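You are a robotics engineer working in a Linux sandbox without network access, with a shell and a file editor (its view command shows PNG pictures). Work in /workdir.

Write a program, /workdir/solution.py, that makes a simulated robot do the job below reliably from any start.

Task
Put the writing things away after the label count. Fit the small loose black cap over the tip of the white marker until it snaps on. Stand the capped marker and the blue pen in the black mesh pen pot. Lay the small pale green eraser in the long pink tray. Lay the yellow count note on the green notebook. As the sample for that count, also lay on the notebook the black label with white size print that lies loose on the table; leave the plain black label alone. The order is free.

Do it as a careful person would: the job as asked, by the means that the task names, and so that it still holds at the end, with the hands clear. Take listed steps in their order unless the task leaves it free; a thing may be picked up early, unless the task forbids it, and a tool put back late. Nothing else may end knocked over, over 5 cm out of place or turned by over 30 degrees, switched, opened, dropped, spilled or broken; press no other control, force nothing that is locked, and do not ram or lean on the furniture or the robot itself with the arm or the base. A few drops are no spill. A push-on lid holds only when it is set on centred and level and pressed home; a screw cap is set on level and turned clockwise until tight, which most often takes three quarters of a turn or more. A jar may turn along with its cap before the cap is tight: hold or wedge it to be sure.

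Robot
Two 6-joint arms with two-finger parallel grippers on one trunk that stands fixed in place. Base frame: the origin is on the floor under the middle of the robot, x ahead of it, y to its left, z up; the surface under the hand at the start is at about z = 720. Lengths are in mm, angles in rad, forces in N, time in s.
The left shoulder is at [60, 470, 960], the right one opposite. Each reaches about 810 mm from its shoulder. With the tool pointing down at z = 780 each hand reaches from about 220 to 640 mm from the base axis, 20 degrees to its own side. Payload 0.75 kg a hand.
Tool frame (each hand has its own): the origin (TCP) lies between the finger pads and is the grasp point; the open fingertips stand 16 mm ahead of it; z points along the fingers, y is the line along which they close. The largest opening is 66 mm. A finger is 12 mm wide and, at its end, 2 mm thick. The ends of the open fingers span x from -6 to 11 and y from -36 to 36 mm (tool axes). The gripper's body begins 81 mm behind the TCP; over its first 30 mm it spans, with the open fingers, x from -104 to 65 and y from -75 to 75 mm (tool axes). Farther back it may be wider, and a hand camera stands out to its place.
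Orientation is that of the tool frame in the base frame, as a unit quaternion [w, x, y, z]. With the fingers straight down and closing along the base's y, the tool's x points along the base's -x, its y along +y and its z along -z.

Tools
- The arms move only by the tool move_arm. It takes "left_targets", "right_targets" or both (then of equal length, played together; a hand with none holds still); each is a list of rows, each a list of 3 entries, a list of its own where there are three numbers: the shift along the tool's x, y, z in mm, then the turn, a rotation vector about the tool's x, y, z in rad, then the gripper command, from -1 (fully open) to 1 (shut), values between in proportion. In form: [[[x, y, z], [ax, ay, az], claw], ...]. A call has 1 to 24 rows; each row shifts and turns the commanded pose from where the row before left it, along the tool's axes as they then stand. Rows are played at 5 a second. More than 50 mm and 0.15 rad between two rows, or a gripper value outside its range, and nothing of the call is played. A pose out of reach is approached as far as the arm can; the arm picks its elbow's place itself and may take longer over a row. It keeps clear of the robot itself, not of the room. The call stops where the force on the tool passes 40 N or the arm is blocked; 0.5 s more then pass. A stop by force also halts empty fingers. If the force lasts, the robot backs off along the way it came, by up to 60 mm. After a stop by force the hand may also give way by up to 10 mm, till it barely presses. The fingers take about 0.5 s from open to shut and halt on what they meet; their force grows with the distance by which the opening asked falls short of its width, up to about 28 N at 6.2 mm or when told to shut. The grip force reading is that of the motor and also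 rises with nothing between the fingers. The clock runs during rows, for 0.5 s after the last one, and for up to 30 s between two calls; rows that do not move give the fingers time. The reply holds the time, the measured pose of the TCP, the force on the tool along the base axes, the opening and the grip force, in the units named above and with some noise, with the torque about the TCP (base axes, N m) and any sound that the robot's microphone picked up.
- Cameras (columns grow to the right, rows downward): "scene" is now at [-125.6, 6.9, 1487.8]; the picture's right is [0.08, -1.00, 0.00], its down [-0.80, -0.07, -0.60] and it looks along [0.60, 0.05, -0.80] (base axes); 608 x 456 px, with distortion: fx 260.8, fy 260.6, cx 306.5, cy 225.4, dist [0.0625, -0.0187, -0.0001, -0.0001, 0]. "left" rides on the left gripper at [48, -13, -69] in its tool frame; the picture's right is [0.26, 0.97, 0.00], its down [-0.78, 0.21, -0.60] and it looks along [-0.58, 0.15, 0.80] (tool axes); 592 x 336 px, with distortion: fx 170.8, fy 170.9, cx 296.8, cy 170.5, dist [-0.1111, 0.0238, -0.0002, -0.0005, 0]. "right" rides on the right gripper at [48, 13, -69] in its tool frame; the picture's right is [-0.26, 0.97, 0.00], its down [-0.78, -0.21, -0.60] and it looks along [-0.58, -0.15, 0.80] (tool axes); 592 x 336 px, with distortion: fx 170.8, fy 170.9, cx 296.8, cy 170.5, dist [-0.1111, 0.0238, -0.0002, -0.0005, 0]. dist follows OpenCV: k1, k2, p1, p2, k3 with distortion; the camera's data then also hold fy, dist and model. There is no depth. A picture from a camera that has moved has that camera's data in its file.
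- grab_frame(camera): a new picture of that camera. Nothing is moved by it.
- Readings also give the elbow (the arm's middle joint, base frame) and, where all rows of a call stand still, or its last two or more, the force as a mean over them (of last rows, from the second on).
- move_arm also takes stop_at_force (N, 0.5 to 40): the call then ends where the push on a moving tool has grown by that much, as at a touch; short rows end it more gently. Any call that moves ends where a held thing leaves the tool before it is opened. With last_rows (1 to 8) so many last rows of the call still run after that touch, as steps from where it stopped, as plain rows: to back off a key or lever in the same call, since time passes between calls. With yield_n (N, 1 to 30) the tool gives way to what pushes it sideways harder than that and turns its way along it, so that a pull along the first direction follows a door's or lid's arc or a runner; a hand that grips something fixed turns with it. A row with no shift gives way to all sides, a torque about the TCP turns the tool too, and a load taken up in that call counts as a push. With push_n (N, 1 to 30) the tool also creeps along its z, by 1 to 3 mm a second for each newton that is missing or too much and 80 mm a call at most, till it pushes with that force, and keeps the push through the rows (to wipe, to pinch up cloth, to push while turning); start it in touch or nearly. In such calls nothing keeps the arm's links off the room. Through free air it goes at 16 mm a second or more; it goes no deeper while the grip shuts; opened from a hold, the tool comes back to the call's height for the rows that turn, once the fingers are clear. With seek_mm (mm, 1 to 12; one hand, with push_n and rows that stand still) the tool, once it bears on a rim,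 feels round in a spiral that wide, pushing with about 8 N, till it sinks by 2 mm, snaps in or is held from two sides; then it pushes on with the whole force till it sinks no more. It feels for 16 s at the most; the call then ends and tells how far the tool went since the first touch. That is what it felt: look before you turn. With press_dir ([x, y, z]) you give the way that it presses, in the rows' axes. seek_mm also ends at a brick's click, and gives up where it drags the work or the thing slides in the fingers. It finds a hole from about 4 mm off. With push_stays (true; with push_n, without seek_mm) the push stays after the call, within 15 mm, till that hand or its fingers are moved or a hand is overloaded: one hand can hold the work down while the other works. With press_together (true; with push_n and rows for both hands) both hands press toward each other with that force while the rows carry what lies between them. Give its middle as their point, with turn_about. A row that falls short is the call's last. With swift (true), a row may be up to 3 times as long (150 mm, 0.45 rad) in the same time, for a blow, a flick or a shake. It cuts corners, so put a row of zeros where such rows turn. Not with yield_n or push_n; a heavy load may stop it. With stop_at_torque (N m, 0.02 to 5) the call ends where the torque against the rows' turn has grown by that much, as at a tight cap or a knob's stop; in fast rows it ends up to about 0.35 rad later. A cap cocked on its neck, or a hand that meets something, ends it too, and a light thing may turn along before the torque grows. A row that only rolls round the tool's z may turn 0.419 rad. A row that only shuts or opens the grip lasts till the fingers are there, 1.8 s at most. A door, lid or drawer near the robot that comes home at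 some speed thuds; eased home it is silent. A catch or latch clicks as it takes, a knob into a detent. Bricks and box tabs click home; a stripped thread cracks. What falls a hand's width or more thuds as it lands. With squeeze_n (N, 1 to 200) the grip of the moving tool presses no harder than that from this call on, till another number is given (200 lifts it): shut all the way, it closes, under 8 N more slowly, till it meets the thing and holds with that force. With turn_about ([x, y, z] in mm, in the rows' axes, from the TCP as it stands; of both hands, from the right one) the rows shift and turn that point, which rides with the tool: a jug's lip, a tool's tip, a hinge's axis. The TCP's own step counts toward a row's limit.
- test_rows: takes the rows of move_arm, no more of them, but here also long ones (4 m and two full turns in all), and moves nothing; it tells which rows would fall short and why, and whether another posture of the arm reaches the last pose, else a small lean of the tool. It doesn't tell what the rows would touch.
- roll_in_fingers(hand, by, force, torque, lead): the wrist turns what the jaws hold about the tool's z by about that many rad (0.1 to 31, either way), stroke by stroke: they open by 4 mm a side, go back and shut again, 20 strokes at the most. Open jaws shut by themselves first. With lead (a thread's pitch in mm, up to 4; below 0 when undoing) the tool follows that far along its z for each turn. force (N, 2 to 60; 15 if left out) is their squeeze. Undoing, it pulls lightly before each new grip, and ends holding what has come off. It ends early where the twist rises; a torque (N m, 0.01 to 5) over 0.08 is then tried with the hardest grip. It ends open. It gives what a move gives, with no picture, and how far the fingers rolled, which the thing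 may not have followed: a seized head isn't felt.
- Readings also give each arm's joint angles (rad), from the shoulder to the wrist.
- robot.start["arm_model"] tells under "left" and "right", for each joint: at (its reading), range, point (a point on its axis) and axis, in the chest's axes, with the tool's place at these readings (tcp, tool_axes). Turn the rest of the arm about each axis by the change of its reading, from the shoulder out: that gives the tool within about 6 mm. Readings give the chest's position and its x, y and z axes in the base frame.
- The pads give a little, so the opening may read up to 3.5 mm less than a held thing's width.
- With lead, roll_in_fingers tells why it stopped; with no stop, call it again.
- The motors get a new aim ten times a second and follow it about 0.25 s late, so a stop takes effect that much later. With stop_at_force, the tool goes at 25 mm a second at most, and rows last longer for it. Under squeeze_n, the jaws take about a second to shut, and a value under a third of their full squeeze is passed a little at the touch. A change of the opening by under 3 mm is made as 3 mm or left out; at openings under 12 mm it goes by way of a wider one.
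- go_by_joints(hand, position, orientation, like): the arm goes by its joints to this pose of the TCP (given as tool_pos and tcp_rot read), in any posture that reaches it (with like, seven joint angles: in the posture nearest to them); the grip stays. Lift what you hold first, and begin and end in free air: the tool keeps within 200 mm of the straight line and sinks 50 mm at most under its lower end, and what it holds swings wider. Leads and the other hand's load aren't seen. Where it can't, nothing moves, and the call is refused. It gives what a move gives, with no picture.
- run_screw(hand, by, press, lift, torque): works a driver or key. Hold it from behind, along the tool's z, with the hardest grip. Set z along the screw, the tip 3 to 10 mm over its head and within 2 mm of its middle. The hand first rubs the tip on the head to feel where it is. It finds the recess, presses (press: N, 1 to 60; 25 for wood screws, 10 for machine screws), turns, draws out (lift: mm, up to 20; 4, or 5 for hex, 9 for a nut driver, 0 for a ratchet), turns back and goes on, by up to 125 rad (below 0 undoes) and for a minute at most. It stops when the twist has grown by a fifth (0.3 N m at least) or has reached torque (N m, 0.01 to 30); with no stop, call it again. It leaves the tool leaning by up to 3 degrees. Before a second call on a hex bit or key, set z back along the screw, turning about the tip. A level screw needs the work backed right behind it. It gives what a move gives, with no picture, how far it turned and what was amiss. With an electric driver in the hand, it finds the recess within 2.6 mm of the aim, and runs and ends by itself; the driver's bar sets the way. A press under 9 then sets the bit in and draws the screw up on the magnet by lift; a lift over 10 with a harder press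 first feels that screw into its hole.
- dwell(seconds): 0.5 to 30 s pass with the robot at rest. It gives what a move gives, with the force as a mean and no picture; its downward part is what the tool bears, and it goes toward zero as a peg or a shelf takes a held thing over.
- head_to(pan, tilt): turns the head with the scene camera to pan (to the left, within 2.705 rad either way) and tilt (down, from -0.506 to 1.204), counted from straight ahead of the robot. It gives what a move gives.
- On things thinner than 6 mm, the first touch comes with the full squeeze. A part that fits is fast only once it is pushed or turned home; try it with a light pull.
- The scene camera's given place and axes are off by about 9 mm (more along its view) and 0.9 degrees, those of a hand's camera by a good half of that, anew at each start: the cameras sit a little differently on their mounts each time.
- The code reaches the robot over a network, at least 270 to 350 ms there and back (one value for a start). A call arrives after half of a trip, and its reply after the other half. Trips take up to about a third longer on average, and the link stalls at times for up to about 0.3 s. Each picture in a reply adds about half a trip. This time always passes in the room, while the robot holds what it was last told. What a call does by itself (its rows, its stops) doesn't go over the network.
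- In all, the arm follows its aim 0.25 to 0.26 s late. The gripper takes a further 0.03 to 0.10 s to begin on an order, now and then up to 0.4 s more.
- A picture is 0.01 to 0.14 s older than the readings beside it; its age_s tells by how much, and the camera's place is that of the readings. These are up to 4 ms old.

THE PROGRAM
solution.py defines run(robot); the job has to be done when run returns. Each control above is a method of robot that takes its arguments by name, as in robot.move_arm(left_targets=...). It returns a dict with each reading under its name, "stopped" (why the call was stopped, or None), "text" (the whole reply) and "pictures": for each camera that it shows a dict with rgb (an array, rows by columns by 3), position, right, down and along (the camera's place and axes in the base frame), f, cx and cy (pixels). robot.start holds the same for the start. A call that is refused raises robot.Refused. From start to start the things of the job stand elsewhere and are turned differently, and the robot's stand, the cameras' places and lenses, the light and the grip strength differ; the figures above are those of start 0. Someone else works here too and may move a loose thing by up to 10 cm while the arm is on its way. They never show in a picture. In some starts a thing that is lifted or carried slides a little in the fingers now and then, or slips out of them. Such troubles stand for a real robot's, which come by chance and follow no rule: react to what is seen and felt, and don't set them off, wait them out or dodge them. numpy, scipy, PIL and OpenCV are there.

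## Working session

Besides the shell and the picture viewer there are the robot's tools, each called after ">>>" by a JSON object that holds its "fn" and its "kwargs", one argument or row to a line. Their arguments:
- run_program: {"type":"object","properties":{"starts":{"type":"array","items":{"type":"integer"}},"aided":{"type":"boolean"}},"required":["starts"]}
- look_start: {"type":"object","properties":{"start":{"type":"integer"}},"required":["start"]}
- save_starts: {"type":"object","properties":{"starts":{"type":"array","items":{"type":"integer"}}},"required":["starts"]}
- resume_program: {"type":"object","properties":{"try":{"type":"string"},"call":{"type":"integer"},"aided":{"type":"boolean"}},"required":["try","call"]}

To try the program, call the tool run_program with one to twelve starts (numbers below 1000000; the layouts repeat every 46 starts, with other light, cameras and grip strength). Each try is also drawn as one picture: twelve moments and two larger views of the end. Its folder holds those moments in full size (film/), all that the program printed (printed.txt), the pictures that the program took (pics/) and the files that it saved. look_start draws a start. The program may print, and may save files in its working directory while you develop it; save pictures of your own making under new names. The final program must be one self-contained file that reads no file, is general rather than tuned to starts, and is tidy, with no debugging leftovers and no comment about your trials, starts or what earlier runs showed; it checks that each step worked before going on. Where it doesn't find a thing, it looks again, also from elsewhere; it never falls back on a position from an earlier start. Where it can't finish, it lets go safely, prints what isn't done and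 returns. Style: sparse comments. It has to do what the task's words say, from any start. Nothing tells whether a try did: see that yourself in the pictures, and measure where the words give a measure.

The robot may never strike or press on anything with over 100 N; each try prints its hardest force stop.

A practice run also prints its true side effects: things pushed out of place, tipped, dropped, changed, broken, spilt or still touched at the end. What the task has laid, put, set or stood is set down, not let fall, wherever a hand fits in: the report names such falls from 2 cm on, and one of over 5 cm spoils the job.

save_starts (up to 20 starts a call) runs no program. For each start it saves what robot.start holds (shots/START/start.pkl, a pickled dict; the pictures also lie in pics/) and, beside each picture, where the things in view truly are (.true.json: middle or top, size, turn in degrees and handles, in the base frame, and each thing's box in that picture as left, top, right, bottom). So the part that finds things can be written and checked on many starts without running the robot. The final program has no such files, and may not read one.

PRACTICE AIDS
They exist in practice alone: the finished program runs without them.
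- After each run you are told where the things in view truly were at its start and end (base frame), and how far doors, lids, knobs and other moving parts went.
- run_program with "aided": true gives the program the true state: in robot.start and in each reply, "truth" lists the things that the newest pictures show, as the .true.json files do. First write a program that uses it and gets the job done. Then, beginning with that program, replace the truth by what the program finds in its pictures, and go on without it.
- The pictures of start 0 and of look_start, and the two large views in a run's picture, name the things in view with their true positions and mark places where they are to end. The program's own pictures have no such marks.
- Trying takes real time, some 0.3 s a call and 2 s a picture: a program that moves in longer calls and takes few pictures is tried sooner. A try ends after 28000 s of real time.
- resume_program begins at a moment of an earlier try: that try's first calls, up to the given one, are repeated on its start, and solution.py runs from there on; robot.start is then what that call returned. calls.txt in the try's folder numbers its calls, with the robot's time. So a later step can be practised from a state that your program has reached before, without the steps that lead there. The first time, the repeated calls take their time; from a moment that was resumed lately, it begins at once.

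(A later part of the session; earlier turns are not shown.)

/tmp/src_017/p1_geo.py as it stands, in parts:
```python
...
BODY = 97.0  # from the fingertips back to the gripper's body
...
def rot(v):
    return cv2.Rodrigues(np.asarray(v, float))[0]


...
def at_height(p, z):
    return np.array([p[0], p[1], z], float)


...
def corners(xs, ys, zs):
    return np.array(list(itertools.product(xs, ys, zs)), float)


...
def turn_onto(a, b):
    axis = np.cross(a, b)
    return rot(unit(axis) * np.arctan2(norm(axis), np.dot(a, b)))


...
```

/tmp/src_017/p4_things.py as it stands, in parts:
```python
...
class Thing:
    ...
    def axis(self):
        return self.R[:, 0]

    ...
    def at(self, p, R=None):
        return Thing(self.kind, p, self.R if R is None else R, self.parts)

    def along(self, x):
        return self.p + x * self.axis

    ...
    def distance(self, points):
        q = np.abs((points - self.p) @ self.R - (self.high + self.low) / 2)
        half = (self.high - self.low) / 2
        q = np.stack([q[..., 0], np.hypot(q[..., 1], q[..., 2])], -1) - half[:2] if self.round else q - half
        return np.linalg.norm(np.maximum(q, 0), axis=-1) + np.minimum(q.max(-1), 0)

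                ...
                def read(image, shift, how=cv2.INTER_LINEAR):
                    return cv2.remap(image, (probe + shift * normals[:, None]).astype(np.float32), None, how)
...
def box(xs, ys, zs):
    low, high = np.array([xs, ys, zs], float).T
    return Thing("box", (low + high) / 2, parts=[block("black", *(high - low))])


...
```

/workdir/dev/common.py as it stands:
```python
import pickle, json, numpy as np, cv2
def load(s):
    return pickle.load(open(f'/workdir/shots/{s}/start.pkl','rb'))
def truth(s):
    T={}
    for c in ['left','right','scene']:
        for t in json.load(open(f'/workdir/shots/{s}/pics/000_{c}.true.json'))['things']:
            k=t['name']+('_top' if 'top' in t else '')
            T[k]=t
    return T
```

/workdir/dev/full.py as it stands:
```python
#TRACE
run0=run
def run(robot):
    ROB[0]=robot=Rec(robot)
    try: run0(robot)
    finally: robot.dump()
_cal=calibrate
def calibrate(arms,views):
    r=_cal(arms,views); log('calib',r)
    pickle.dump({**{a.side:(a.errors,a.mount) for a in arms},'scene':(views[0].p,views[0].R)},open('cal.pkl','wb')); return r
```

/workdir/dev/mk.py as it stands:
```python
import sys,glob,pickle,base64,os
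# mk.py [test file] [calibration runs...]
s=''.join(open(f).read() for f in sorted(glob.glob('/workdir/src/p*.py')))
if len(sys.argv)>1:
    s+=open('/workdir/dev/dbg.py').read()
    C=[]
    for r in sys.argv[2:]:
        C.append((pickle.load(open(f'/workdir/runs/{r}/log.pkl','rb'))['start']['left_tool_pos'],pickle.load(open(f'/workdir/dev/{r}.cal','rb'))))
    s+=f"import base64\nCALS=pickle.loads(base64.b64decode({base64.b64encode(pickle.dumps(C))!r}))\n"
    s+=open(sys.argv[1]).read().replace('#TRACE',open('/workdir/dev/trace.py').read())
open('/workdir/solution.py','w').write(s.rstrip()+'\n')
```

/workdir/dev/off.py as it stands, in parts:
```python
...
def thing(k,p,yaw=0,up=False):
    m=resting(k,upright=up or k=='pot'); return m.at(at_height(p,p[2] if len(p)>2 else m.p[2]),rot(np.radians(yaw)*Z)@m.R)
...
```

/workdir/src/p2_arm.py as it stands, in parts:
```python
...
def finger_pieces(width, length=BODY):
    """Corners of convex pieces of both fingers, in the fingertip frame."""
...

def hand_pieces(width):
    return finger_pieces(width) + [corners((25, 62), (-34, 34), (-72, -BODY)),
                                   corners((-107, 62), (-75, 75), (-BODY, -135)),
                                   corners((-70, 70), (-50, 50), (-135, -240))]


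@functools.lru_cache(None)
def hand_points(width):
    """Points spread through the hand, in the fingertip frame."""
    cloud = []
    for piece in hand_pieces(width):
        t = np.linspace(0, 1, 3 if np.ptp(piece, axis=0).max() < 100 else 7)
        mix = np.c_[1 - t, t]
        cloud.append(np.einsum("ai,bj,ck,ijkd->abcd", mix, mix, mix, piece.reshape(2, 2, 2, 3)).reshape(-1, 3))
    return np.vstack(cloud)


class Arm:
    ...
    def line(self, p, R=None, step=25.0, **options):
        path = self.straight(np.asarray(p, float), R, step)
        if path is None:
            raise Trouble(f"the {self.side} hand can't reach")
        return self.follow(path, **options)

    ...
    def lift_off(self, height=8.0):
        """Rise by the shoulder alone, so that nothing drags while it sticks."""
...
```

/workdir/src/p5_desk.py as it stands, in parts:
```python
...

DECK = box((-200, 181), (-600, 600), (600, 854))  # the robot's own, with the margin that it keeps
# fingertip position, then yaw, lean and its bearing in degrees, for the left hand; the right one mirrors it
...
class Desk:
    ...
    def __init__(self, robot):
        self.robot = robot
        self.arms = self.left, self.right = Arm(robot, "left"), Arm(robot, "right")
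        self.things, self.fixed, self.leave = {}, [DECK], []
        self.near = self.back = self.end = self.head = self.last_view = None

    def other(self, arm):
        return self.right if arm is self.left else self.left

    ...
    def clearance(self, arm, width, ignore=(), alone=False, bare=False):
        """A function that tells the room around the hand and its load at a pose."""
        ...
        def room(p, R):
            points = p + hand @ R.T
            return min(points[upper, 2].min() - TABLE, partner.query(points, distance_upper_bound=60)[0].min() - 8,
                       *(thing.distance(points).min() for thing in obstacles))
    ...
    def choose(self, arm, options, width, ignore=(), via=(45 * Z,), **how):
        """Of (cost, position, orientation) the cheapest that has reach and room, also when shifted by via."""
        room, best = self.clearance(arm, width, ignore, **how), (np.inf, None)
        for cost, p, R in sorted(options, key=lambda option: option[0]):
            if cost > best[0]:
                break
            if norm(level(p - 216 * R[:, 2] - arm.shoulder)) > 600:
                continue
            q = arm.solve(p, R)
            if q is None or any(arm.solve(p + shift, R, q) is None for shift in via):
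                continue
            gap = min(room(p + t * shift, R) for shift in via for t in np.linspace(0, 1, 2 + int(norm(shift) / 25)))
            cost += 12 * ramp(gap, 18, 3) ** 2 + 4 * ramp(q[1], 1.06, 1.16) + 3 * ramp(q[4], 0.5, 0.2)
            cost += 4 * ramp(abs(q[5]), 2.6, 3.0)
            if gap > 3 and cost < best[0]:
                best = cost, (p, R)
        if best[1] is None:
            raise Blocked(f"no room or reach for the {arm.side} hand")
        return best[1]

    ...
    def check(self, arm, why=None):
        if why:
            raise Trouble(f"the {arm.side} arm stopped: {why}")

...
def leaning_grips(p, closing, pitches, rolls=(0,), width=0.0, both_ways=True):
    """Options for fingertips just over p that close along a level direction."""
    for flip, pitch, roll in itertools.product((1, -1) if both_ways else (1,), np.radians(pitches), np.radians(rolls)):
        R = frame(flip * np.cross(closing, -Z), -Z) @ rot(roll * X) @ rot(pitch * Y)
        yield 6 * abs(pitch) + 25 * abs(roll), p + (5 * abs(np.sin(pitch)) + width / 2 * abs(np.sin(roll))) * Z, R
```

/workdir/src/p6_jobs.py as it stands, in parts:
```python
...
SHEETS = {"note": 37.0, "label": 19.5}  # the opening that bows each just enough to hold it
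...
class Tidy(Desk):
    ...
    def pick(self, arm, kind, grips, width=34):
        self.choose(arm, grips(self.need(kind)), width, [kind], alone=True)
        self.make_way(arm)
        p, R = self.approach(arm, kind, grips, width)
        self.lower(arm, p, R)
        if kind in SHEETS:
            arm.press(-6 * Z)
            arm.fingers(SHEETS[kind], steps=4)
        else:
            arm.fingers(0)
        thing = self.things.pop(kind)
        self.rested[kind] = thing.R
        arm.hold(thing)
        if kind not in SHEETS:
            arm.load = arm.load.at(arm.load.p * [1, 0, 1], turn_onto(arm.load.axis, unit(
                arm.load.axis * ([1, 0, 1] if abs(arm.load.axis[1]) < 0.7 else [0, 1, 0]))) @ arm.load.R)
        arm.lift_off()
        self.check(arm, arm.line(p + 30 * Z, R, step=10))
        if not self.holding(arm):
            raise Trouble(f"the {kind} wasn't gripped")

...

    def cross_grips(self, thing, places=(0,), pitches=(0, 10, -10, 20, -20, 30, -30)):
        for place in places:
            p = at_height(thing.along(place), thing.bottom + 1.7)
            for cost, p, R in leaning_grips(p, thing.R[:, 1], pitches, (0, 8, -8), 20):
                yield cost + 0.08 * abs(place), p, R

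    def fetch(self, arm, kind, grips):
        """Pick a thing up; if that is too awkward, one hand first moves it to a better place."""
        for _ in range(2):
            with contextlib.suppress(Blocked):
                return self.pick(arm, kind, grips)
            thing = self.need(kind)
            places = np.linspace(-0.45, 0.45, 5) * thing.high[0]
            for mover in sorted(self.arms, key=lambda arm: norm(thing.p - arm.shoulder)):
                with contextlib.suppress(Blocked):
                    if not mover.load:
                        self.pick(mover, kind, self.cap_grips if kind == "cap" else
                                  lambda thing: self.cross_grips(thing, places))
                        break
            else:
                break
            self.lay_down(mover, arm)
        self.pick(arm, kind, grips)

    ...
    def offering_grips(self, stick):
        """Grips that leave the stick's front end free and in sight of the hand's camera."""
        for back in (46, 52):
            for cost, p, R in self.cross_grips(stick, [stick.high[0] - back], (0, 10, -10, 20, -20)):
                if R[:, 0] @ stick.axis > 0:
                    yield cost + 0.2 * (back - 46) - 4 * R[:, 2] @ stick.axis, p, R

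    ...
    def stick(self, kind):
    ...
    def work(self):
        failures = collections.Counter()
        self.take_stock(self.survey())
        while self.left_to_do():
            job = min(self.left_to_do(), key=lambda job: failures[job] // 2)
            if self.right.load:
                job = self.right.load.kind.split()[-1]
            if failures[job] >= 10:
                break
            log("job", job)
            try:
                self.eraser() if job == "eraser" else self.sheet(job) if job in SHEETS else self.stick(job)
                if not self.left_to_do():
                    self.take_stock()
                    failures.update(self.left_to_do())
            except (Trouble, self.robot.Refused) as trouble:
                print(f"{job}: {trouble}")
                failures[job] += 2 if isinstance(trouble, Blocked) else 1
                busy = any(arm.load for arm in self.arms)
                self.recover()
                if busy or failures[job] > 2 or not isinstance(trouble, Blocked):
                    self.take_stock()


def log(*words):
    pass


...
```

```bash
cd /workdir && cat > dev/ed.py <<'E'
def sub(f,a,b,n=1):
    import glob
    f=glob.glob(f'/workdir/src/p{f}*.py')[0]
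    s=open(f).read(); assert a in s,(f,a); open(f,'w').write(s.replace(a,b,n))
def cut(f,a,b,new):
    """replace from the start of a up to the start of b"""
    import glob
    f=glob.glob(f'/workdir/src/p{f}*.py')[0]
    s=open(f).read(); i=s.index(a); j=s.index(b,i+1); open(f,'w').write(s[:i]+new+s[j:])
E
cd dev && python3 - <<'E'
from ed import *
cut(2,"def hand_pieces(width):","@functools.lru_cache(None)",'''def hand_pieces(width):
    """Fingers, camera, rail, motor and wrist."""
    return finger_pieces(width) + [corners((20, 62), (-28, 28), (-78, -135)),
                                   corners((-33, 15), (-76, 76), (-BODY, -150)),
                                   corners((-119, -30), (-28, 28), (-BODY, -185)),
                                   corners((-55, 50), (-50, 50), (-135, -240))]


''')
sub(2,"3 if np.ptp(piece, axis=0).max() < 100 else 7","3 if np.ptp(piece, axis=0).max() < 70 else 6")
sub(5,"box((-200, 181), (-600, 600), (600, 854))","box((-200, 182), (-600, 600), (600, 845))")
E
(OMP_NUM_THREADS=1 timeout 560 python3 fake.py $(seq 0 19) > /tmp/f0.txt 2>&1 & OMP_NUM_THREADS=1 timeout 560 python3 fake.py $(seq 20 39) > /tmp/f1.txt 2>&1; wait); cat /tmp/f0.txt /tmp/f1.txt | uniq | grep -A1 ': ' | cut -c1-220
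```

```text
pen: the hands find no place to meet
2 r:eras10 eras! l:labe14 labe! l:mark21 r:cap0 capp! l:pen20 lay-l l:note0 note! l:pen0 pen!  [127, 1090] 15
--
pen: the hands find no place to meet
15 r:eras10 eras! slide l:labe0 labe! r:mark0 lay-r l:mark0 r:cap0 capp! l:pen20 lay-l slide l:note0 note! l:pen0 pen!  [152, 1477] 18
--
pen: no room or reach for the left hand
20 r:eras10 eras! slide l:labe0 labe! r:mark0 lay-r l:mark0 r:cap0 capp! slide l:note0 note! LEFT pen [103, 855] 12
--
pen: the hands find no place to meet
29 r:eras10 eras! l:labe14 labe! l:mark21 r:cap8 capp! l:pen20 lay-l l:note0 note! l:pen0 pen!  [127, 1205] 16
--
eraser: no room or reach for the right hand
38 l:labe14 labe! l:mark21 r:cap0 capp! l:pen0 pen! l:note0 note! LEFT eraser [89, 733] 11
```

```bash
cd /workdir/dev && python3 - <<'E'
from ed import *
cut(6,"    def cross_grips(self","    def fetch(self",'''    def cross_grips(self, thing, places=(0,), pitches=(0, 10, -10, 20, -20, 30, -30), skews=(0, 15, -15, 30, -30)):
        """Grips across a lying thing. A skew grip turns it as the fingers shut, which needs room."""
        others = [other for other in self.things.values() if other.kind not in (thing.kind, *SHEETS)]
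        for place, skew in itertools.product(places, np.radians(skews)):
            p = at_height(thing.along(place), thing.bottom + 1.7)
            shaft = p + np.linspace(thing.low[0] - place, thing.high[0] - place, 9)[:, None] * (rot(skew * Z) @ thing.axis)
            if not skew or all(other.distance(shaft).min() > 12 for other in others):
                for cost, p, R in leaning_grips(p, rot(skew * Z) @ thing.R[:, 1], pitches, (0, 8, -8), 20):
                    yield cost + 0.08 * abs(place) + 20 * abs(skew), p, R

''')
cut(6,"        if kind not in SHEETS:\n            arm.load = arm.load.at","        arm.lift_off()\n        self.check(arm, arm.line(p + 30",'''        if kind not in SHEETS:  # the fingers have centred it and turned it square
            load = arm.load
            turn = turn_onto(load.axis, load.axis * ([1, 0, 1] if abs(load.axis[1]) < 0.7 else [0, 1, 0]))
            arm.load = load.at(turn @ load.p * [1, 0, 1], turn @ load.R)
''')
sub(6,"(0, 10, -10, 20, -20)):\n                if R[:, 0] @ stick.axis > 0:","(0, 10, -10, 20, -20), [0]):\n                if R[:, 0] @ stick.axis > 0 and R[:, 2] @ stick.axis > -0.25:")
sub(5,"""        room, best = self.clearance(arm, width, ignore, **how), (np.inf, None)
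        for cost, p, R in sorted(options, key=lambda option: option[0]):
""","""        room, best = self.clearance(arm, width, ignore, **how), (np.inf, None)
        options = [(cost + self.doubt * self.dice.random(), p, R) for cost, p, R in options]
        for cost, p, R in sorted(options, key=lambda option: option[0]):
""")
sub(5,"""        self.near = self.back""","""        self.doubt, self.dice = 0.0, np.random.default_rng(0)  # to vary the choices after a failure
        self.near = self.back""")
sub(6,"""            log("job", job)
""","""            log("job", job)
            self.doubt = min(failures[job], 4)
""")
E
(OMP_NUM_THREADS=1 timeout 560 python3 fake.py $(seq 0 19) > /tmp/f0.txt 2>&1 & OMP_NUM_THREADS=1 timeout 560 python3 fake.py $(seq 20 39) > /tmp/f1.txt 2>&1; wait); cat /tmp/f0.txt /tmp/f1.txt | uniq  | cut -c1-220
```

```text
0 r:eras0 eras! slide l:labe0 labe! r:mark0 lay-r l:mark0 r:cap0 capp! l:pen0 pen! slide l:note0 note!  [114, 1095] 5
1 r:eras10 eras! slide l:labe0 labe! l:mark21 r:cap24 capp! l:pen13 pen! l:note14 note!  [96, 909] 6
2 r:eras10 eras! l:labe14 labe! l:mark21 r:cap0 capp! l:pen13 pen! l:note0 note!  [91, 833] 4
3 r:eras20 eras! l:labe14 labe! l:mark21 r:cap0 capp! l:pen0 pen! l:note0 note!  [90, 835] 4
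4 r:eras30 eras! slide l:labe14 labe! l:mark21 r:cap10 capp! r:pen30 lay-r l:pen13 pen! l:note7 note!  [106, 1000] 11
5 r:eras0 eras! l:labe14 labe! l:mark21 r:cap0 capp! l:pen20 pen! l:note0 note!  [90, 871] 3
6 r:eras20 eras! slide l:labe0 labe! r:mark20 lay-r l:mark0 r:cap0 capp! l:pen0 pen! slide l:note0 note!  [114, 1083] 7
7 r:eras0 eras! slide l:labe14 labe! r:mark0 lay-r l:mark0 r:cap0 capp! r:pen0 lay-r l:pen0 pen! slide l:note0 note!  [124, 1164] 7
8 r:eras10 eras! slide l:labe14 labe! r:mark0 lay-r l:mark10 r:cap8 capp! l:pen10 pen! slide l:note0 note!  [114, 1078] 6
9 r:eras13 eras! l:labe14 labe! l:mark21 r:cap0 capp! l:pen10 pen! l:note0 note!  [90, 855] 4
10 r:eras0 eras! slide l:labe0 labe! r:mark20 lay-r l:mark0 r:cap0 capp! l:pen0 pen! slide l:note0 note!  [114, 1046] 6
11 r:eras10 eras! slide slide l:labe7 labe! r:mark0 lay-r l:mark0 r:cap8 capp! r:pen0 lay-r l:pen0 pen! slide l:note0 note!  [130, 1158] 6
12 r:eras30 eras! slide l:labe0 labe! l:mark21 r:cap0 capp! l:pen30 lay-l l:pen0 pen! l:note14 note!  [107, 964] 4
13 r:eras20 eras! slide l:labe0 labe! r:mark0 lay-r l:mark0 r:cap0 capp! r:pen0 lay-r l:pen0 pen! slide l:note0 note!  [124, 1141] 5
14 r:eras10 eras! l:labe14 labe! l:mark21 r:cap8 capp! l:pen20 pen! l:note0 note!  [90, 849] 3
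15 r:eras10 eras! slide l:labe0 labe! r:mark0 lay-r l:mark0 r:cap0 capp! r:pen10 lay-r l:pen0 pen! slide l:note0 note!  [124, 1144] 6
16 r:eras20 eras! slide l:labe14 labe! r:mark0 lay-r l:mark0 r:cap0 capp! r:pen10 lay-r l:pen0 pen! slide l:note0 note!  [124, 1194] 6
17 r:eras8 eras! slide l:labe14 labe! l:mark21 r:cap0 capp! l:pen20 pen! l:note14 note!  [96, 883] 4
18 r:eras10 eras! slide l:labe7 labe! r:mark0 lay-r l:mark0 r:cap0 capp! l:pen20 pen! slide l:note0 note!  [114, 1054] 6
19 r:eras30 eras! slide l:labe0 labe! r:mark0 lay-r l:mark0 r:cap24 capp! l:pen0 pen! slide l:note0 note!  [114, 1159] 6
20 r:eras10 eras! slide l:labe0 labe! r:mark0 lay-r l:mark0 r:cap0 capp! r:pen31 lay-r l:pen0 pen! slide l:note0 note!  [124, 1155] 15
21 r:eras20 eras! slide l:labe14 labe! r:mark0 lay-r l:mark0 r:cap0 capp! l:pen13 pen! slide l:note0 note!  [114, 1183] 6
22 r:eras0 eras! slide l:labe0 labe! r:mark0 lay-r l:mark10 r:cap0 capp! l:pen10 pen! slide l:note0 note!  [115, 1093] 7
23 r:eras13 eras! slide l:labe0 labe! l:mark21 r:cap0 capp! l:pen20 pen! l:note14 note!  [97, 884] 6
24 r:eras10 eras! slide l:labe14 labe! r:mark0 lay-r l:mark10 r:cap0 capp! l:pen0 pen! slide l:note0 note!  [114, 1129] 6
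25 r:eras10 eras! slide l:labe0 labe! r:mark0 lay-r l:mark10 r:cap8 capp! l:pen8 pen! slide l:note0 note!  [114, 1089] 6
26 r:eras0 eras! slide l:labe0 labe! l:mark21 r:cap0 capp! l:pen21 lay-l l:pen0 pen! l:note14 note!  [106, 924] 12
27 r:eras0 eras! slide l:labe14 labe! r:mark0 lay-r l:mark0 r:cap0 capp! l:pen0 pen! slide l:note0 note!  [114, 1065] 5
28 r:eras13 eras! slide l:labe0 labe! l:mark21 r:cap0 capp! l:pen0 pen! l:note14 note!  [97, 895] 6
29 r:eras10 eras! l:labe14 labe! l:mark21 r:cap8 capp! l:pen20 lay-l l:pen0 pen! l:note0 note!  [100, 931] 4
30 r:eras10 eras! slide l:labe7 labe! r:mark0 lay-r l:mark0 r:cap0 capp! l:pen0 pen! slide l:note0 note!  [114, 1081] 5
31 r:eras0 eras! slide l:labe0 labe! r:mark20 lay-r l:mark0 r:cap24 capp! l:pen0 pen! slide l:note0 note!  [114, 1102] 5
32 r:eras10 eras! slide l:labe0 labe! r:mark0 lay-r l:mark0 r:cap0 capp! l:pen0 pen! slide l:note0 note!  [114, 1081] 5
33 r:eras20 eras! slide l:labe0 labe! r:mark20 lay-r l:mark0 r:cap0 capp! l:pen10 pen! slide l:note0 note!  [114, 1100] 7
34 r:eras10 eras! slide l:labe0 labe! r:mark0 lay-r l:mark0 r:cap0 capp! l:pen0 pen! slide l:note0 note!  [114, 1132] 7
35 r:eras10 eras! slide l:labe0 labe! r:mark0 lay-r l:mark0 r:cap0 capp! l:pen10 pen! slide l:note0 note!  [114, 1033] 5
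36 r:eras21 eras! slide l:labe0 labe! l:mark21 r:cap0 capp! r:pen30 lay-r l:pen0 pen! l:note14 note!  [106, 1039] 5
37 r:eras10 eras! l:labe14 labe! l:mark21 r:cap0 capp! l:pen21 pen! l:note0 note!  [90, 824] 4
38 r:eras31 lay-r r:eras10 eras! l:labe14 labe! l:mark21 r:cap0 capp! l:pen0 pen! l:note0 note!  [100, 859] 14
39 r:eras30 eras! slide l:labe7 labe! r:mark20 lay-r l:mark0 r:cap0 capp! l:pen10 pen! slide l:note0 note!  [115, 1116] 6
```

```bash
cd /workdir
python3 dev/mk.py dev/full.py
```

```text
(no output)
```

>>> {"fn": "run_program", "kwargs": {
  "starts": [2,20,38,7],
  "aided": true
}}

```text
start 2: the program ran to its end; ended at 975 s after 437 calls; force stops 0; side effects: none; picture: runs/019_start2/film.png
truly, at the start (base frame, mm): marker pen middle [414.0, 49.0, 727.0], turned -90.0 degrees; pen pot top [373.0, -214.0, 724.0], turned -23.0 degrees; pen middle [250.0, 70.0, 725.0], turned -122.0 degrees; eraser middle [325.0, -122.0, 723.0], turned -68.0 degrees; pen tray top [475.0, -235.0, 724.0], turned -90.0 degrees; count note middle [450.0, 60.0, 720.0], its own corners [[421.0, 73.0, 721.0], [436.0, 32.0, 720.0], [479.0, 47.0, 721.0], [465.0, 88.0, 721.0]], 100% lying open; notebook middle [376.0, 254.0, 726.0], turned 81.0 degrees; lone size label middle [410.0, -50.0, 721.0], its own corners [[396.0, -48.0, 721.0], [401.0, -61.0, 721.0], [424.0, -52.0, 721.0], [419.0, -39.0, 721.0]], 100% lying open; pen pot middle [373.0, -214.0, 769.0], turned -23.0 degrees; marker cap middle [289.0, -80.0, 736.0], turned -90.0 degrees; long pink tray middle [475.0, -235.0, 725.0], turned -90.0 degrees; tape tag middle [533.0, -40.0, 721.0], turned -72.0 degrees; stray blank label middle [602.0, -8.0, 721.0], its own corners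 [[590.0, -15.0, 721.0], [602.0, -22.0, 721.0], [614.0, 0.0, 721.0], [601.0, 6.0, 721.0]], 100% lying open; filled mailing bag middle [570.0, -413.0, 765.0]; number 7 tub middle [678.0, -84.0, 742.0], turned -101.0 degrees; xxxl size label middle [542.0, 182.0, 728.0], its own corners [[548.0, 194.0, 730.0], [536.0, 193.0, 725.0], [535.0, 170.0, 726.0], [548.0, 170.0, 733.0]], 100% lying open
truly, at the end (base frame, mm): marker pen middle [397.0, -214.0, 789.0], turned 171.0 degrees; pen pot top [373.0, -214.0, 724.0], turned -23.0 degrees; pen middle [392.0, -201.0, 792.0], turned 175.0 degrees; eraser middle [478.0, -137.0, 727.0], turned -90.0 degrees; pen tray top [475.0, -235.0, 724.0], turned -90.0 degrees; count note middle [315.0, 248.0, 734.0], its own corners [[283.0, 249.0, 735.0], [313.0, 216.0, 735.0], [347.0, 247.0, 733.0], [317.0, 280.0, 733.0]], 100% lying open; notebook middle [374.0, 256.0, 726.0], turned 81.0 degrees; lone size label middle [378.0, 261.0, 734.0], its own corners [[366.0, 256.0, 735.0], [368.0, 270.0, 735.0], [391.0, 267.0, 735.0], [389.0, 253.0, 735.0]], 100% lying open; count slip middle [400.0, -600.0, 720.0], its own corners [[388.0, -592.0, 721.0], [394.0, -613.0, 721.0], [411.0, -609.0, 721.0], [406.0, -587.0, 721.0]], 100% lying open; marker cap middle [407.0, -214.0, 844.0], turned 70.0 degrees; pen pot middle [373.0, -214.0, 769.0], turned -23.0 degrees; filled mailing bag middle [570.0, -413.0, 765.0]; long pink tray middle [475.0, -235.0, 725.0], turned -90.0 degrees
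label: the label wasn't gripped
label: the label slipped out
note: the note slipped out
Everything is put away.

start 20: the program ran to its end; ended at 853 s after 413 calls; force stops 0; side effects: none; picture: runs/019_start20/film.png
truly, at the start (base frame, mm): marker pen middle [414.0, -51.0, 727.0], turned -90.0 degrees; pen pot top [314.0, -339.0, 724.0], turned 143.0 degrees; pen middle [227.0, -117.0, 725.0], turned 97.0 degrees; eraser middle [337.0, -189.0, 723.0], turned 119.0 degrees; pen tray top [476.0, -335.0, 724.0], turned -90.0 degrees; count note middle [450.0, -40.0, 720.0], its own corners [[421.0, -27.0, 721.0], [436.0, -68.0, 720.0], [479.0, -53.0, 721.0], [465.0, -12.0, 721.0]], 100% lying open; notebook middle [302.0, 180.0, 726.0], turned -172.0 degrees; lone size label middle [410.0, -150.0, 721.0], its own corners [[396.0, -148.0, 721.0], [401.0, -161.0, 721.0], [424.0, -152.0, 721.0], [419.0, -139.0, 721.0]], 100% lying open; pen pot middle [314.0, -339.0, 769.0], turned 143.0 degrees; long pink tray middle [476.0, -335.0, 725.0], turned -90.0 degrees; marker cap middle [289.0, -180.0, 736.0], turned -90.0 degrees; filled mailing bag middle [570.0, -513.0, 765.0]; tape tag middle [533.0, -140.0, 721.0], turned -72.0 degrees; xxxl size label middle [542.0, 82.0, 728.0], its own corners [[548.0, 94.0, 730.0], [536.0, 94.0, 725.0], [535.0, 70.0, 726.0], [548.0, 70.0, 733.0]], 100% lying open; xxxl size label middle [548.0, 74.0, 729.0], its own corners [[544.0, 87.0, 727.0], [557.0, 85.0, 731.0], [553.0, 61.0, 731.0], [540.0, 63.0, 728.0]], 100% lying open; xxxl size label middle [556.0, 65.0, 727.0], its own corners [[565.0, 76.0, 728.0], [552.0, 78.0, 726.0], [547.0, 55.0, 726.0], [560.0, 52.0, 727.0]], 100% lying open
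truly, at the end (base frame, mm): marker pen middle [338.0, -339.0, 789.0], turned -135.0 degrees; pen pot top [314.0, -339.0, 724.0], turned 143.0 degrees; pen middle [291.0, -328.0, 794.0], turned -17.0 degrees; pen tray top [476.0, -335.0, 724.0], turned -90.0 degrees; count note middle [306.0, 121.0, 736.0], its own corners [[278.0, 134.0, 733.0], [294.0, 93.0, 733.0], [334.0, 108.0, 733.0], [318.0, 149.0, 733.0]], 100% lying open; notebook middle [302.0, 180.0, 726.0], turned -172.0 degrees; lone size label middle [294.0, 183.0, 735.0], its own corners [[284.0, 192.0, 734.0], [281.0, 179.0, 734.0], [304.0, 173.0, 734.0], [307.0, 187.0, 734.0]], 100% lying open; marker cap middle [347.0, -339.0, 844.0], turned -60.0 degrees; pen pot middle [314.0, -339.0, 769.0], turned 143.0 degrees; long pink tray middle [476.0, -335.0, 725.0], turned -90.0 degrees; count slip middle [400.0, -700.0, 720.0], its own corners [[389.0, -692.0, 721.0], [394.0, -713.0, 721.0], [411.0, -708.0, 721.0], [406.0, -687.0, 721.0]], 100% lying open; filled mailing bag middle [570.0, -513.0, 765.0]
pen: the pen wasn't gripped
Everything is put away.

start 38: the program ran to its end; ended at 1726 s after 726 calls; force stops 0; side effects: none; picture: runs/019_start38/film.png
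truly, at the start (base frame, mm): marker pen middle [414.0, 49.0, 727.0], turned -90.0 degrees; pen pot top [320.0, -294.0, 724.0], turned 4.0 degrees; pen middle [308.0, 98.0, 725.0], turned 5.0 degrees; eraser middle [238.0, -343.0, 723.0], turned -27.0 degrees; pen tray top [475.0, -235.0, 724.0], turned -90.0 degrees; count note middle [450.0, 60.0, 720.0], its own corners [[421.0, 73.0, 721.0], [436.0, 32.0, 720.0], [479.0, 47.0, 721.0], [465.0, 88.0, 721.0]], 100% lying open; notebook middle [328.0, 332.0, 726.0], turned -160.0 degrees; lone size label middle [410.0, -50.0, 721.0], its own corners [[396.0, -48.0, 721.0], [401.0, -61.0, 721.0], [424.0, -52.0, 721.0], [419.0, -39.0, 721.0]], 100% lying open; pen pot middle [320.0, -294.0, 769.0], turned 4.0 degrees; marker cap middle [289.0, -80.0, 736.0], turned -90.0 degrees; long pink tray middle [475.0, -235.0, 725.0], turned -90.0 degrees; tape tag middle [533.0, -40.0, 721.0], turned -72.0 degrees; stray blank label middle [602.0, -8.0, 721.0], its own corners [[590.0, -15.0, 721.0], [602.0, -22.0, 721.0], [614.0, 0.0, 721.0], [601.0, 6.0, 721.0]], 100% lying open; xxxl size label middle [542.0, 182.0, 728.0], its own corners [[548.0, 194.0, 730.0], [536.0, 193.0, 725.0], [535.0, 170.0, 726.0], [548.0, 170.0, 733.0]], 100% lying open; xxxl size label middle [548.0, 174.0, 729.0], its own corners [[544.0, 187.0, 727.0], [557.0, 185.0, 731.0], [553.0, 161.0, 731.0], [540.0, 163.0, 728.0]], 100% lying open; filled mailing bag middle [570.0, -413.0, 765.0]
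truly, at the end (base frame, mm): marker pen middle [312.0, -306.0, 786.0], turned 119.0 degrees; pen pot top [320.0, -294.0, 724.0], turned 4.0 degrees; pen middle [343.0, -308.0, 794.0], turned 156.0 degrees; eraser middle [240.0, -330.0, 723.0], turned -71.0 degrees; pen tray top [475.0, -235.0, 724.0], turned -90.0 degrees; count note middle [366.0, 278.0, 735.0], its own corners [[337.0, 291.0, 734.0], [351.0, 250.0, 734.0], [394.0, 264.0, 735.0], [381.0, 306.0, 733.0]], 100% lying open; notebook middle [328.0, 332.0, 726.0], turned -160.0 degrees; lone size label middle [326.0, 329.0, 735.0], its own corners [[320.0, 318.0, 737.0], [313.0, 329.0, 737.0], [332.0, 341.0, 737.0], [340.0, 329.0, 737.0]], 100% lying open; marker cap middle [293.0, -319.0, 837.0], turned -111.0 degrees; pen pot middle [320.0, -294.0, 769.0], turned 4.0 degrees; count slip middle [400.0, -600.0, 720.0], its own corners [[388.0, -592.0, 721.0], [394.0, -613.0, 721.0], [411.0, -609.0, 721.0], [406.0, -587.0, 721.0]], 100% lying open; filled mailing bag middle [570.0, -413.0, 765.0]; long pink tray middle [475.0, -235.0, 725.0], turned -90.0 degrees
eraser: the eraser wasn't gripped
eraser: no room or reach for the right hand
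label: the label wasn't gripped
label: the label slipped out
note: the note slipped out
note: the note wasn't gripped
eraser: no room or reach for the right hand
note: the note wasn't gripped
eraser: no room or reach for the right hand
eraser: no room or reach for the right hand
eraser: no room or reach for the right hand
Not done: eraser

start 7: the program ran to its end; ended at 753 s after 377 calls; force stops 0; side effects: none; picture: runs/019_start7/film.png
truly, at the start (base frame, mm): marker pen middle [464.0, -51.0, 727.0], turned -90.0 degrees; pen pot top [395.0, -335.0, 724.0], turned 12.0 degrees; pen middle [398.0, -81.0, 725.0], turned 178.0 degrees; eraser middle [278.0, -220.0, 723.0], turned -113.0 degrees; pen tray top [525.0, -335.0, 724.0], turned -90.0 degrees; count note middle [500.0, -40.0, 720.0], its own corners [[471.0, -27.0, 721.0], [486.0, -68.0, 720.0], [529.0, -53.0, 721.0], [515.0, -12.0, 721.0]], 100% lying open; notebook middle [389.0, 266.0, 726.0], turned 53.0 degrees; lone size label middle [460.0, -150.0, 721.0], its own corners [[446.0, -148.0, 721.0], [451.0, -161.0, 721.0], [474.0, -152.0, 721.0], [469.0, -139.0, 721.0]], 100% lying open; pen pot middle [395.0, -335.0, 769.0], turned 12.0 degrees; long pink tray middle [525.0, -335.0, 725.0], turned -90.0 degrees; marker cap middle [339.0, -180.0, 736.0], turned -90.0 degrees; tape tag middle [583.0, -140.0, 721.0], turned -72.0 degrees; filled mailing bag middle [620.0, -513.0, 765.0]; stray blank label middle [652.0, -108.0, 721.0], its own corners [[640.0, -115.0, 721.0], [652.0, -122.0, 721.0], [664.0, -100.0, 721.0], [651.0, -94.0, 721.0]], 100% lying open; number 7 tub middle [728.0, -184.0, 742.0], turned -101.0 degrees; xxxl size label middle [592.0,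 82.0, 728.0], its own corners [[598.0, 94.0, 730.0], [586.0, 93.0, 725.0], [585.0, 70.0, 726.0], [598.0, 70.0, 733.0]], 100% lying open
truly, at the end (base frame, mm): marker pen middle [419.0, -336.0, 789.0], turned -46.0 degrees; pen pot top [395.0, -335.0, 724.0], turned 12.0 degrees; pen middle [391.0, -309.0, 794.0], turned -72.0 degrees; eraser middle [528.0, -217.0, 727.0], turned -91.0 degrees; pen tray top [526.0, -335.0, 724.0], turned -90.0 degrees; count note middle [427.0, 220.0, 733.0], its own corners [[401.0, 237.0, 734.0], [409.0, 194.0, 734.0], [454.0, 202.0, 733.0], [446.0, 245.0, 733.0]], 100% lying open; notebook middle [387.0, 265.0, 726.0], turned 52.0 degrees; lone size label middle [382.0, 265.0, 735.0], its own corners [[368.0, 267.0, 734.0], [373.0, 254.0, 734.0], [395.0, 262.0, 734.0], [390.0, 275.0, 734.0]], 100% lying open; marker cap middle [429.0, -336.0, 844.0], turned 85.0 degrees; pen pot middle [395.0, -335.0, 769.0], turned 12.0 degrees; long pink tray middle [526.0, -335.0, 725.0], turned -90.0 degrees; filled mailing bag middle [620.0, -513.0, 765.0]
Everything is put away.
```

```bash
cd /workdir; cut -c1-190 runs/019_start2/dbg.txt | grep -v '^\S*\s*\(notebook\|tray\|pot\) ' | head -150
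```

```text
[38|0] calib [   0.9 2114. ]
[38|0] take_stock
[38|0]    marker [410.5  47.3 726.7] yaw -0 up 0 m 0.93 true [414.0, 49.0, 727.0] 
[38|0]    label [405.9 -51.6 720.3] yaw 21 up 0 m 0.92 true [410.0, -50.0, 721.0] 
[38|0]    pen [247.1  68.1 724.8] yaw 58 up 0 m 0.85 true [250.0, 70.0, 725.0] 
[38|0]    eraser [ 320.5 -123.4  723.5] yaw 113 up 0 m 0.84 true [325.0, -122.0, 723.0] 
[38|0]    note [446.2  58.5 720.3] yaw 19 up 0 m 0.77 true [450.0, 60.0, 720.0] 
[38|0]    cap [284.9 -81.6 736.5] yaw 0 up 90 m 0.68 true [289.0, -80.0, 736.0] 
[38|0] job eraser
[38|0] pick right eraser
[41|0]  refind 0.92 eraser [ 319.8 -123.6  723.5] yaw 111 up 0 m 0.85 true [325.0, -122.0, 723.0]
[48|124]  lowered right p [ 319.4 -124.1  722.4] lean 10 w 34.0 g 0.1 F [-4.5 -6.7  4.1] miss [-0.3 -0.5 -0.2]
[53|133]  holding right True 7.8
[53|133] picked right p [ 317.3 -124.1  751.3] lean 10 w 7.8 g 27.8 F [10.1 13.9 -9.2]
[53|133] set_down right eraser
[55|0]  holding right True 7.8
[55|0]  refind 1.54 tray [ 470.1 -237.5  725.5] yaw 90 up 0 m 0.92 true [475.0, -235.0, 725.0]
[61|147] set right p [ 470.8 -138.3  782.1] lean 11 w 18.7 g 0.0 F [-2.5 -0.9 -8.7]
[61|147] confirm eraser
[62|0] confirmed eraser [ 472.7 -137.5  727.5] yaw 88 up 0 m 0.82 true [478.0, -137.0, 727.0]
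[62|0] job label
[62|0] pick left label
[67|0]  refind 0.93 label [405.7 -50.7 720.3] yaw 20 up 0 m 0.88 true [410.0, -50.0, 721.0]
[72|171]  lowered left p [405.7 -50.9 724.2] lean 14 w 31.9 g 0.2 F [-9.9 11.8  3.9] miss [-0.1 -0.1  1. ]
[79|0]  holding left False 18.1
[79|0]  !! pick Trouble the label wasn't gripped
[79|0] recover
[81|0]  holding left False 18.1
[82|186] take_stock
[117|277]    eraser [ 473.7 -138.6  727.5] yaw 92 up 0 m 0.72 true [478.0, -137.0, 727.0] DONE
[117|277]    marker [410.4  47.3 726.7] yaw -1 up 0 m 0.94 true [414.0, 49.0, 727.0] 
[117|277]    label [406.   -0.8 720.3] yaw 2 up 0 m 0.92 true [410.0, 1.0, 721.0] 
[117|277]    cap [285.4 -81.1 736.5] yaw 0 up 90 m 0.87 true [289.0, -80.0, 736.0] 
[117|277]    pen [247.   68.2 724.8] yaw 58 up 0 m 0.84 true [250.0, 70.0, 725.0] 
[117|277]    note [446.2  58.6 720.3] yaw 19 up 0 m 0.76 true [450.0, 60.0, 720.0] 
[117|277] job label
[117|277] pick left label
[120|0]  refind 1.17 label [405.   -0.2 720.3] yaw 2 up 0 m 0.84 true [410.0, 1.0, 721.0]
[126|304]  lowered left p [405.2  -0.1 721.9] lean 7 w 33.2 g 0.0 F [-5.7  6.9  2.7] miss [ 0.2  0.1 -0.7]
[133|0]  holding left True 18.7
[133|0] picked left p [400.4  -7.4 755.6] lean 7 w 18.7 g 0.0 F [ 11.1 -14.5  -7.5]
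[133|0] set_down left label
[136|0]  holding left False 18.7
[136|0]  !! set_down Trouble the label slipped out
[136|0] recover
[138|0]  holding left False 18.7
[139|325] take_stock
[173|412]    eraser [ 474.1 -138.6  727.5] yaw 90 up 0 m 0.79 true [478.0, -137.0, 727.0] DONE
[173|412]    label [377.  258.4 733.3] yaw -7 up 0 m 0.82 true [380.0, 260.0, 734.0] DONE
[173|412]    marker [411.   47.5 726.7] yaw -0 up 0 m 0.93 true [414.0, 49.0, 727.0] 
[173|412]    pen [246.8  67.6 724.8] yaw 58 up 0 m 0.86 true [250.0, 70.0, 725.0] 
[173|412]    note [446.3  58.6 720.3] yaw 19 up 0 m 0.73 true [450.0, 60.0, 720.0] 
[173|412]    cap [285.1 -81.8 736.5] yaw 0 up 90 m 0.75 true [289.0, -80.0, 736.0] 
[173|412] job marker
[173|412] pick left marker
[176|0]  refind 0.28 marker [410.9  47.7 726.7] yaw -0 up 0 m 0.95 true [414.0, 49.0, 727.0]
[181|439]  lowered left p [423.9  46.4 723.8] lean 22 w 33.8 g 1.1 F [0.1 0.3 3.7] miss [ 0.5 -1.1 -1. ]
[186|448]  holding left True 12.2
[186|448] picked left p [420.9  47.  753.2] lean 21 w 12.2 g 28.2 F [  6.7 -10.6  -8.4]
[186|448] pick right cap
[191|0]  refind 0.87 cap [284.4 -81.3 736.5] yaw 0 up 90 m 0.95 true [289.0, -80.0, 736.0]
[197|474]  lowered right p [284.4 -80.9 737.4] lean 0 w 33.6 g 0.0 F [3.2 3.7 3.1] miss [ 0.   0.3 -0.6]
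[201|480]  holding right True 12.6
[201|480] picked right p [280.6 -79.4 766.4] lean 0 w 12.6 g 28.3 F [ 4.3  4.4 -9.6]
[201|480] meet
[206|0]  sight left 0.82 in hand [-13.1  -0.1  -9.1] [0.956, -0.017, 0.293] marker [320.6 117.6 837.2] yaw -88 up 47 m 0.00 true [325.0, 116.0, 837.0]
[215|0] holding left True 12.2
[215|0] sight left 0.74 in hand [-12.1   0.4  -5.4] [0.935, -0.005, 0.356] marker [321.2 112.4 836.8] yaw -90 up 44 m 0.00 true [327.0, 114.0, 837.0]
[215|0] holding right True 12.6
[215|0] sight right 0.78 in hand [-0.1 -0.1  1.4] [0.175, 0.003, -0.985] cap [324.7  50.3 911.1] yaw -75 up 45 m 0.00 true [329.0, 53.0, 912.0]
[215|0] apart [96.5 10.1]
[222|0] holding left True 12.2
[222|0] sight left 0.65 in hand [-12.2   0.2  -6.9] [0.939, -0.006, 0.343] marker [321.6 113.6 837.1] yaw -90 up 45 m 0.00 true [327.0, 114.0, 837.0]
[222|0] holding right True 12.6
[222|0] sight right 0.78 in hand [-1.2  0.   1.5] [0.079, -0.007, -0.997] cap [319.7  47.7 898.4] yaw -98 up 45 m 0.00 true [325.0, 50.0, 899.0]
[222|0] apart [90.  3.]
[229|0] holding left True 12.2
[229|0] sight left 0.71 in hand [-11.8   0.4  -5.8] [0.932, -0.003, 0.363] marker [321.4 112.5 836.7] yaw -90 up 43 m 0.00 true [327.0, 114.0, 837.0]
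[229|0] holding right True 12.6
[229|0] sight right 0.64 in hand [ 0.1 -0.1  1.6] [0.178, 0.004, -0.984] cap [323.4  51.  899. ] yaw -82 up 43 m 0.00 true [327.0, 53.0, 900.0]
[229|0] apart [87.5  3.2]
[236|0] holding left True 12.2
[236|0] sight left 0.66 in hand [-11.9   0.2  -6.2] [0.933, -0.002, 0.359] marker [321.7 112.8 836.8] yaw -90 up 44 m 0.00 true [327.0, 114.0, 837.0]
[236|0] holding right True 12.6
[236|0] sight right 0.81 in hand [-1.  -0.1  1.4] [0.069, 0.002, -0.998] cap [320.   48.  898.2] yaw -99 up 44 m 0.00 true [325.0, 50.0, 899.0]
[236|0] apart [89.3  0.5]
[236|0] push_cap_home
[238|540]  in 29.0 29.26 0.79 False
[240|543]  in 26.0 26.36 0.38 False
[241|545]  in 23.0 22.52 0.63 False
[242|546]  in 20.0 19.84 0.23 False
[243|548]  in 17.0 16.94 0.07 False
[244|549]  in 14.0 14.1 0.6 False
[245|551]  in 11.0 11.07 0.47 False
[246|552]  in 8.0 8.3 0.65 False
[247|554]  in 5.0 5.62 0.93 False
[248|555]  in 2.0 3.88 0.47 False
[249|557]  push 4 3.55 0.47 False
[250|559]  push 7 2.59 0.55 True
[251|561] withdraw
[255|0] sight right 0.76 in hand [-5.9 -0.9 58.7] [0.038, 0.003, -0.999] capped marker [322.5 119.3 835.5] yaw -92 up 43 m 0.00 true [330.0, 119.0, 836.0]
[256|572] set_down right capped marker
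[258|0]  holding right True 12.6
[258|0]  refind 0.67 pot [ 369.1 -216.6  769. ] yaw 0 up 90 m 0.55 true [373.0, -214.0, 769.0]
[258|0]  sight right 0.78 in hand [-4.1  0.3 60.3] [0.014, -0.014, -1.0] capped marker [ 390.4 -216.   937.5] yaw -1 up 84 m 0.00 true [397.0, -215.0, 941.0]
[266|592] set right p [ 400.7 -217.   901.7] lean 7 w 23.5 g 0.2 F [-0.9 -1.6 -8.9]
[266|592] confirm capped marker
[267|0] confirmed capped marker [ 368.5 -224.   782.4] yaw -20 up 65 m 1.00 true [398.0, -213.0, 789.0]
[267|0] job pen
[267|0] pick left pen
[272|0]  refind 1.5 pen [247.   68.8 724.8] yaw 57 up 0 m 0.84 true [250.0, 70.0, 725.0]
[276|614]  lowered left p [260.1  90.1 722.9] lean 13 w 34.0 g 0.1 F [ 0.6 -0.4  5.1] miss [-0.4  0.2 -1.1]
[280|621]  holding left True 11.3
[280|621] picked left p [264.4  85.6 756.6] lean 13 w 11.3 g 28.1 F [  6.7 -11.1  -9.8]
[280|621] hand_over
[280|621]  meet
[283|0]   sight left 0.74 in hand [-26.2  -0.6  -2.5] [0.996, 0.038, -0.079] pen [322.   72.5 808.7] yaw -94 up 40 m 0.00 true [326.0, 70.0, 805.0]
[286|0]   sight left 0.7 in hand [-26.2  -0.7  -3.1] [0.997, 0.043, -0.059] pen [320.9  61.5 797.2] yaw -90 up 53 m 0.00 true [325.0, 57.0, 794.0]
[294|0]  sight left 0.66 in hand [-25.5   0.3   4.5] [0.982, 0.027, -0.187] pen [318.7  56.7 790.7] yaw -86 up 60 m 0.00 true [324.0, 58.0, 792.0]
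[301|0]  sight left 0.66 in hand [-25.6   0.5   4.1] [0.98, 0.02, -0.197] pen [318.7  57.3 790.1] yaw -85 up 61 m 0.00 true [324.0, 59.0, 791.0]
[304|664]  holding right True 8.6
[304|664]  holding left True 11.3
[304|664]  withdraw
[308|0] sight right 0.78 in hand [-0.1 -0.2 51.1] [-0.009, 0.015, -1.0] pen [318.1  58.1 789.9] yaw -83 up 62 m 0.00 true [325.0, 59.0, 790.0]
[309|675] set_down right pen
[311|0]  holding right True 8.6
[311|0]  refind 0.36 pot [ 368.9 -216.4  769. ] yaw 0 up 90 m 0.70 true [373.0, -214.0, 769.0]
[311|0]  sight right 0.71 in hand [-2.1 -0.4 52.1] [0.074, 0.017, -0.997] pen [ 373.8 -195.1  934.2] yaw 92 up 81 m 0.00 true [379.0, -194.0, 936.0]
[319|694] set right p [ 390.  -191.2  904. ] lean 8 w 19.5 g 0.1 F [ 0.3 -0.8 -9.9]
[319|694] confirm pen
[320|0] confirmed pen [ 398.5 -209.5  794. ] yaw 75 up 81 m 1.00 true [392.0, -201.0, 792.0]
[320|0] job note
[320|0] pick left note
[324|0]  refind 1.72 note [445.6  59.9 720.3] yaw 18 up 0 m 0.99 true [450.0, 61.0, 721.0]
[332|719]  lowered left p [446.   60.5 722.6] lean 1 w 52.5 g 0.1 F [-14.1  14.3   3.8] miss [0.4 0.6 0.6]
[340|0]  holding left True 35.9
[340|0] picked left p [445.3  53.3 755. ] lean 1 w 35.9 g 0.1 F [ 18.6 -18.6  -7.7]
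[340|0] set_down left note
[343|0]  holding left False 35.9
[343|0]  !! set_down Trouble the note slipped out
[343|0] recover
[345|0]  holding left False 35.9
[346|741] take_stock
[380|828]    pen [ 385.5 -204.9  790.6] yaw -19 up 70 m 0.98 true [392.0, -201.0, 792.0] DONE
[380|828]    eraser [ 473.2 -138.1  727.5] yaw 99 up 0 m 0.76 true [478.0, -137.0, 727.0] DONE
[380|828]    label [376.4 258.5 733.3] yaw 172 up 0 m 0.78 true [380.0, 260.0, 734.0] DONE
[380|828]    capped marker [ 389.3 -219.3  788.1] yaw 29 up 84 m 0.86 true [397.0, -214.0, 789.0] DONE
[380|828]    note [441.2  63.  720.3] yaw 12 up 0 m 0.98 true [445.0, 64.0, 721.0] 
[380|828] job note
[380|828] pick left note
```

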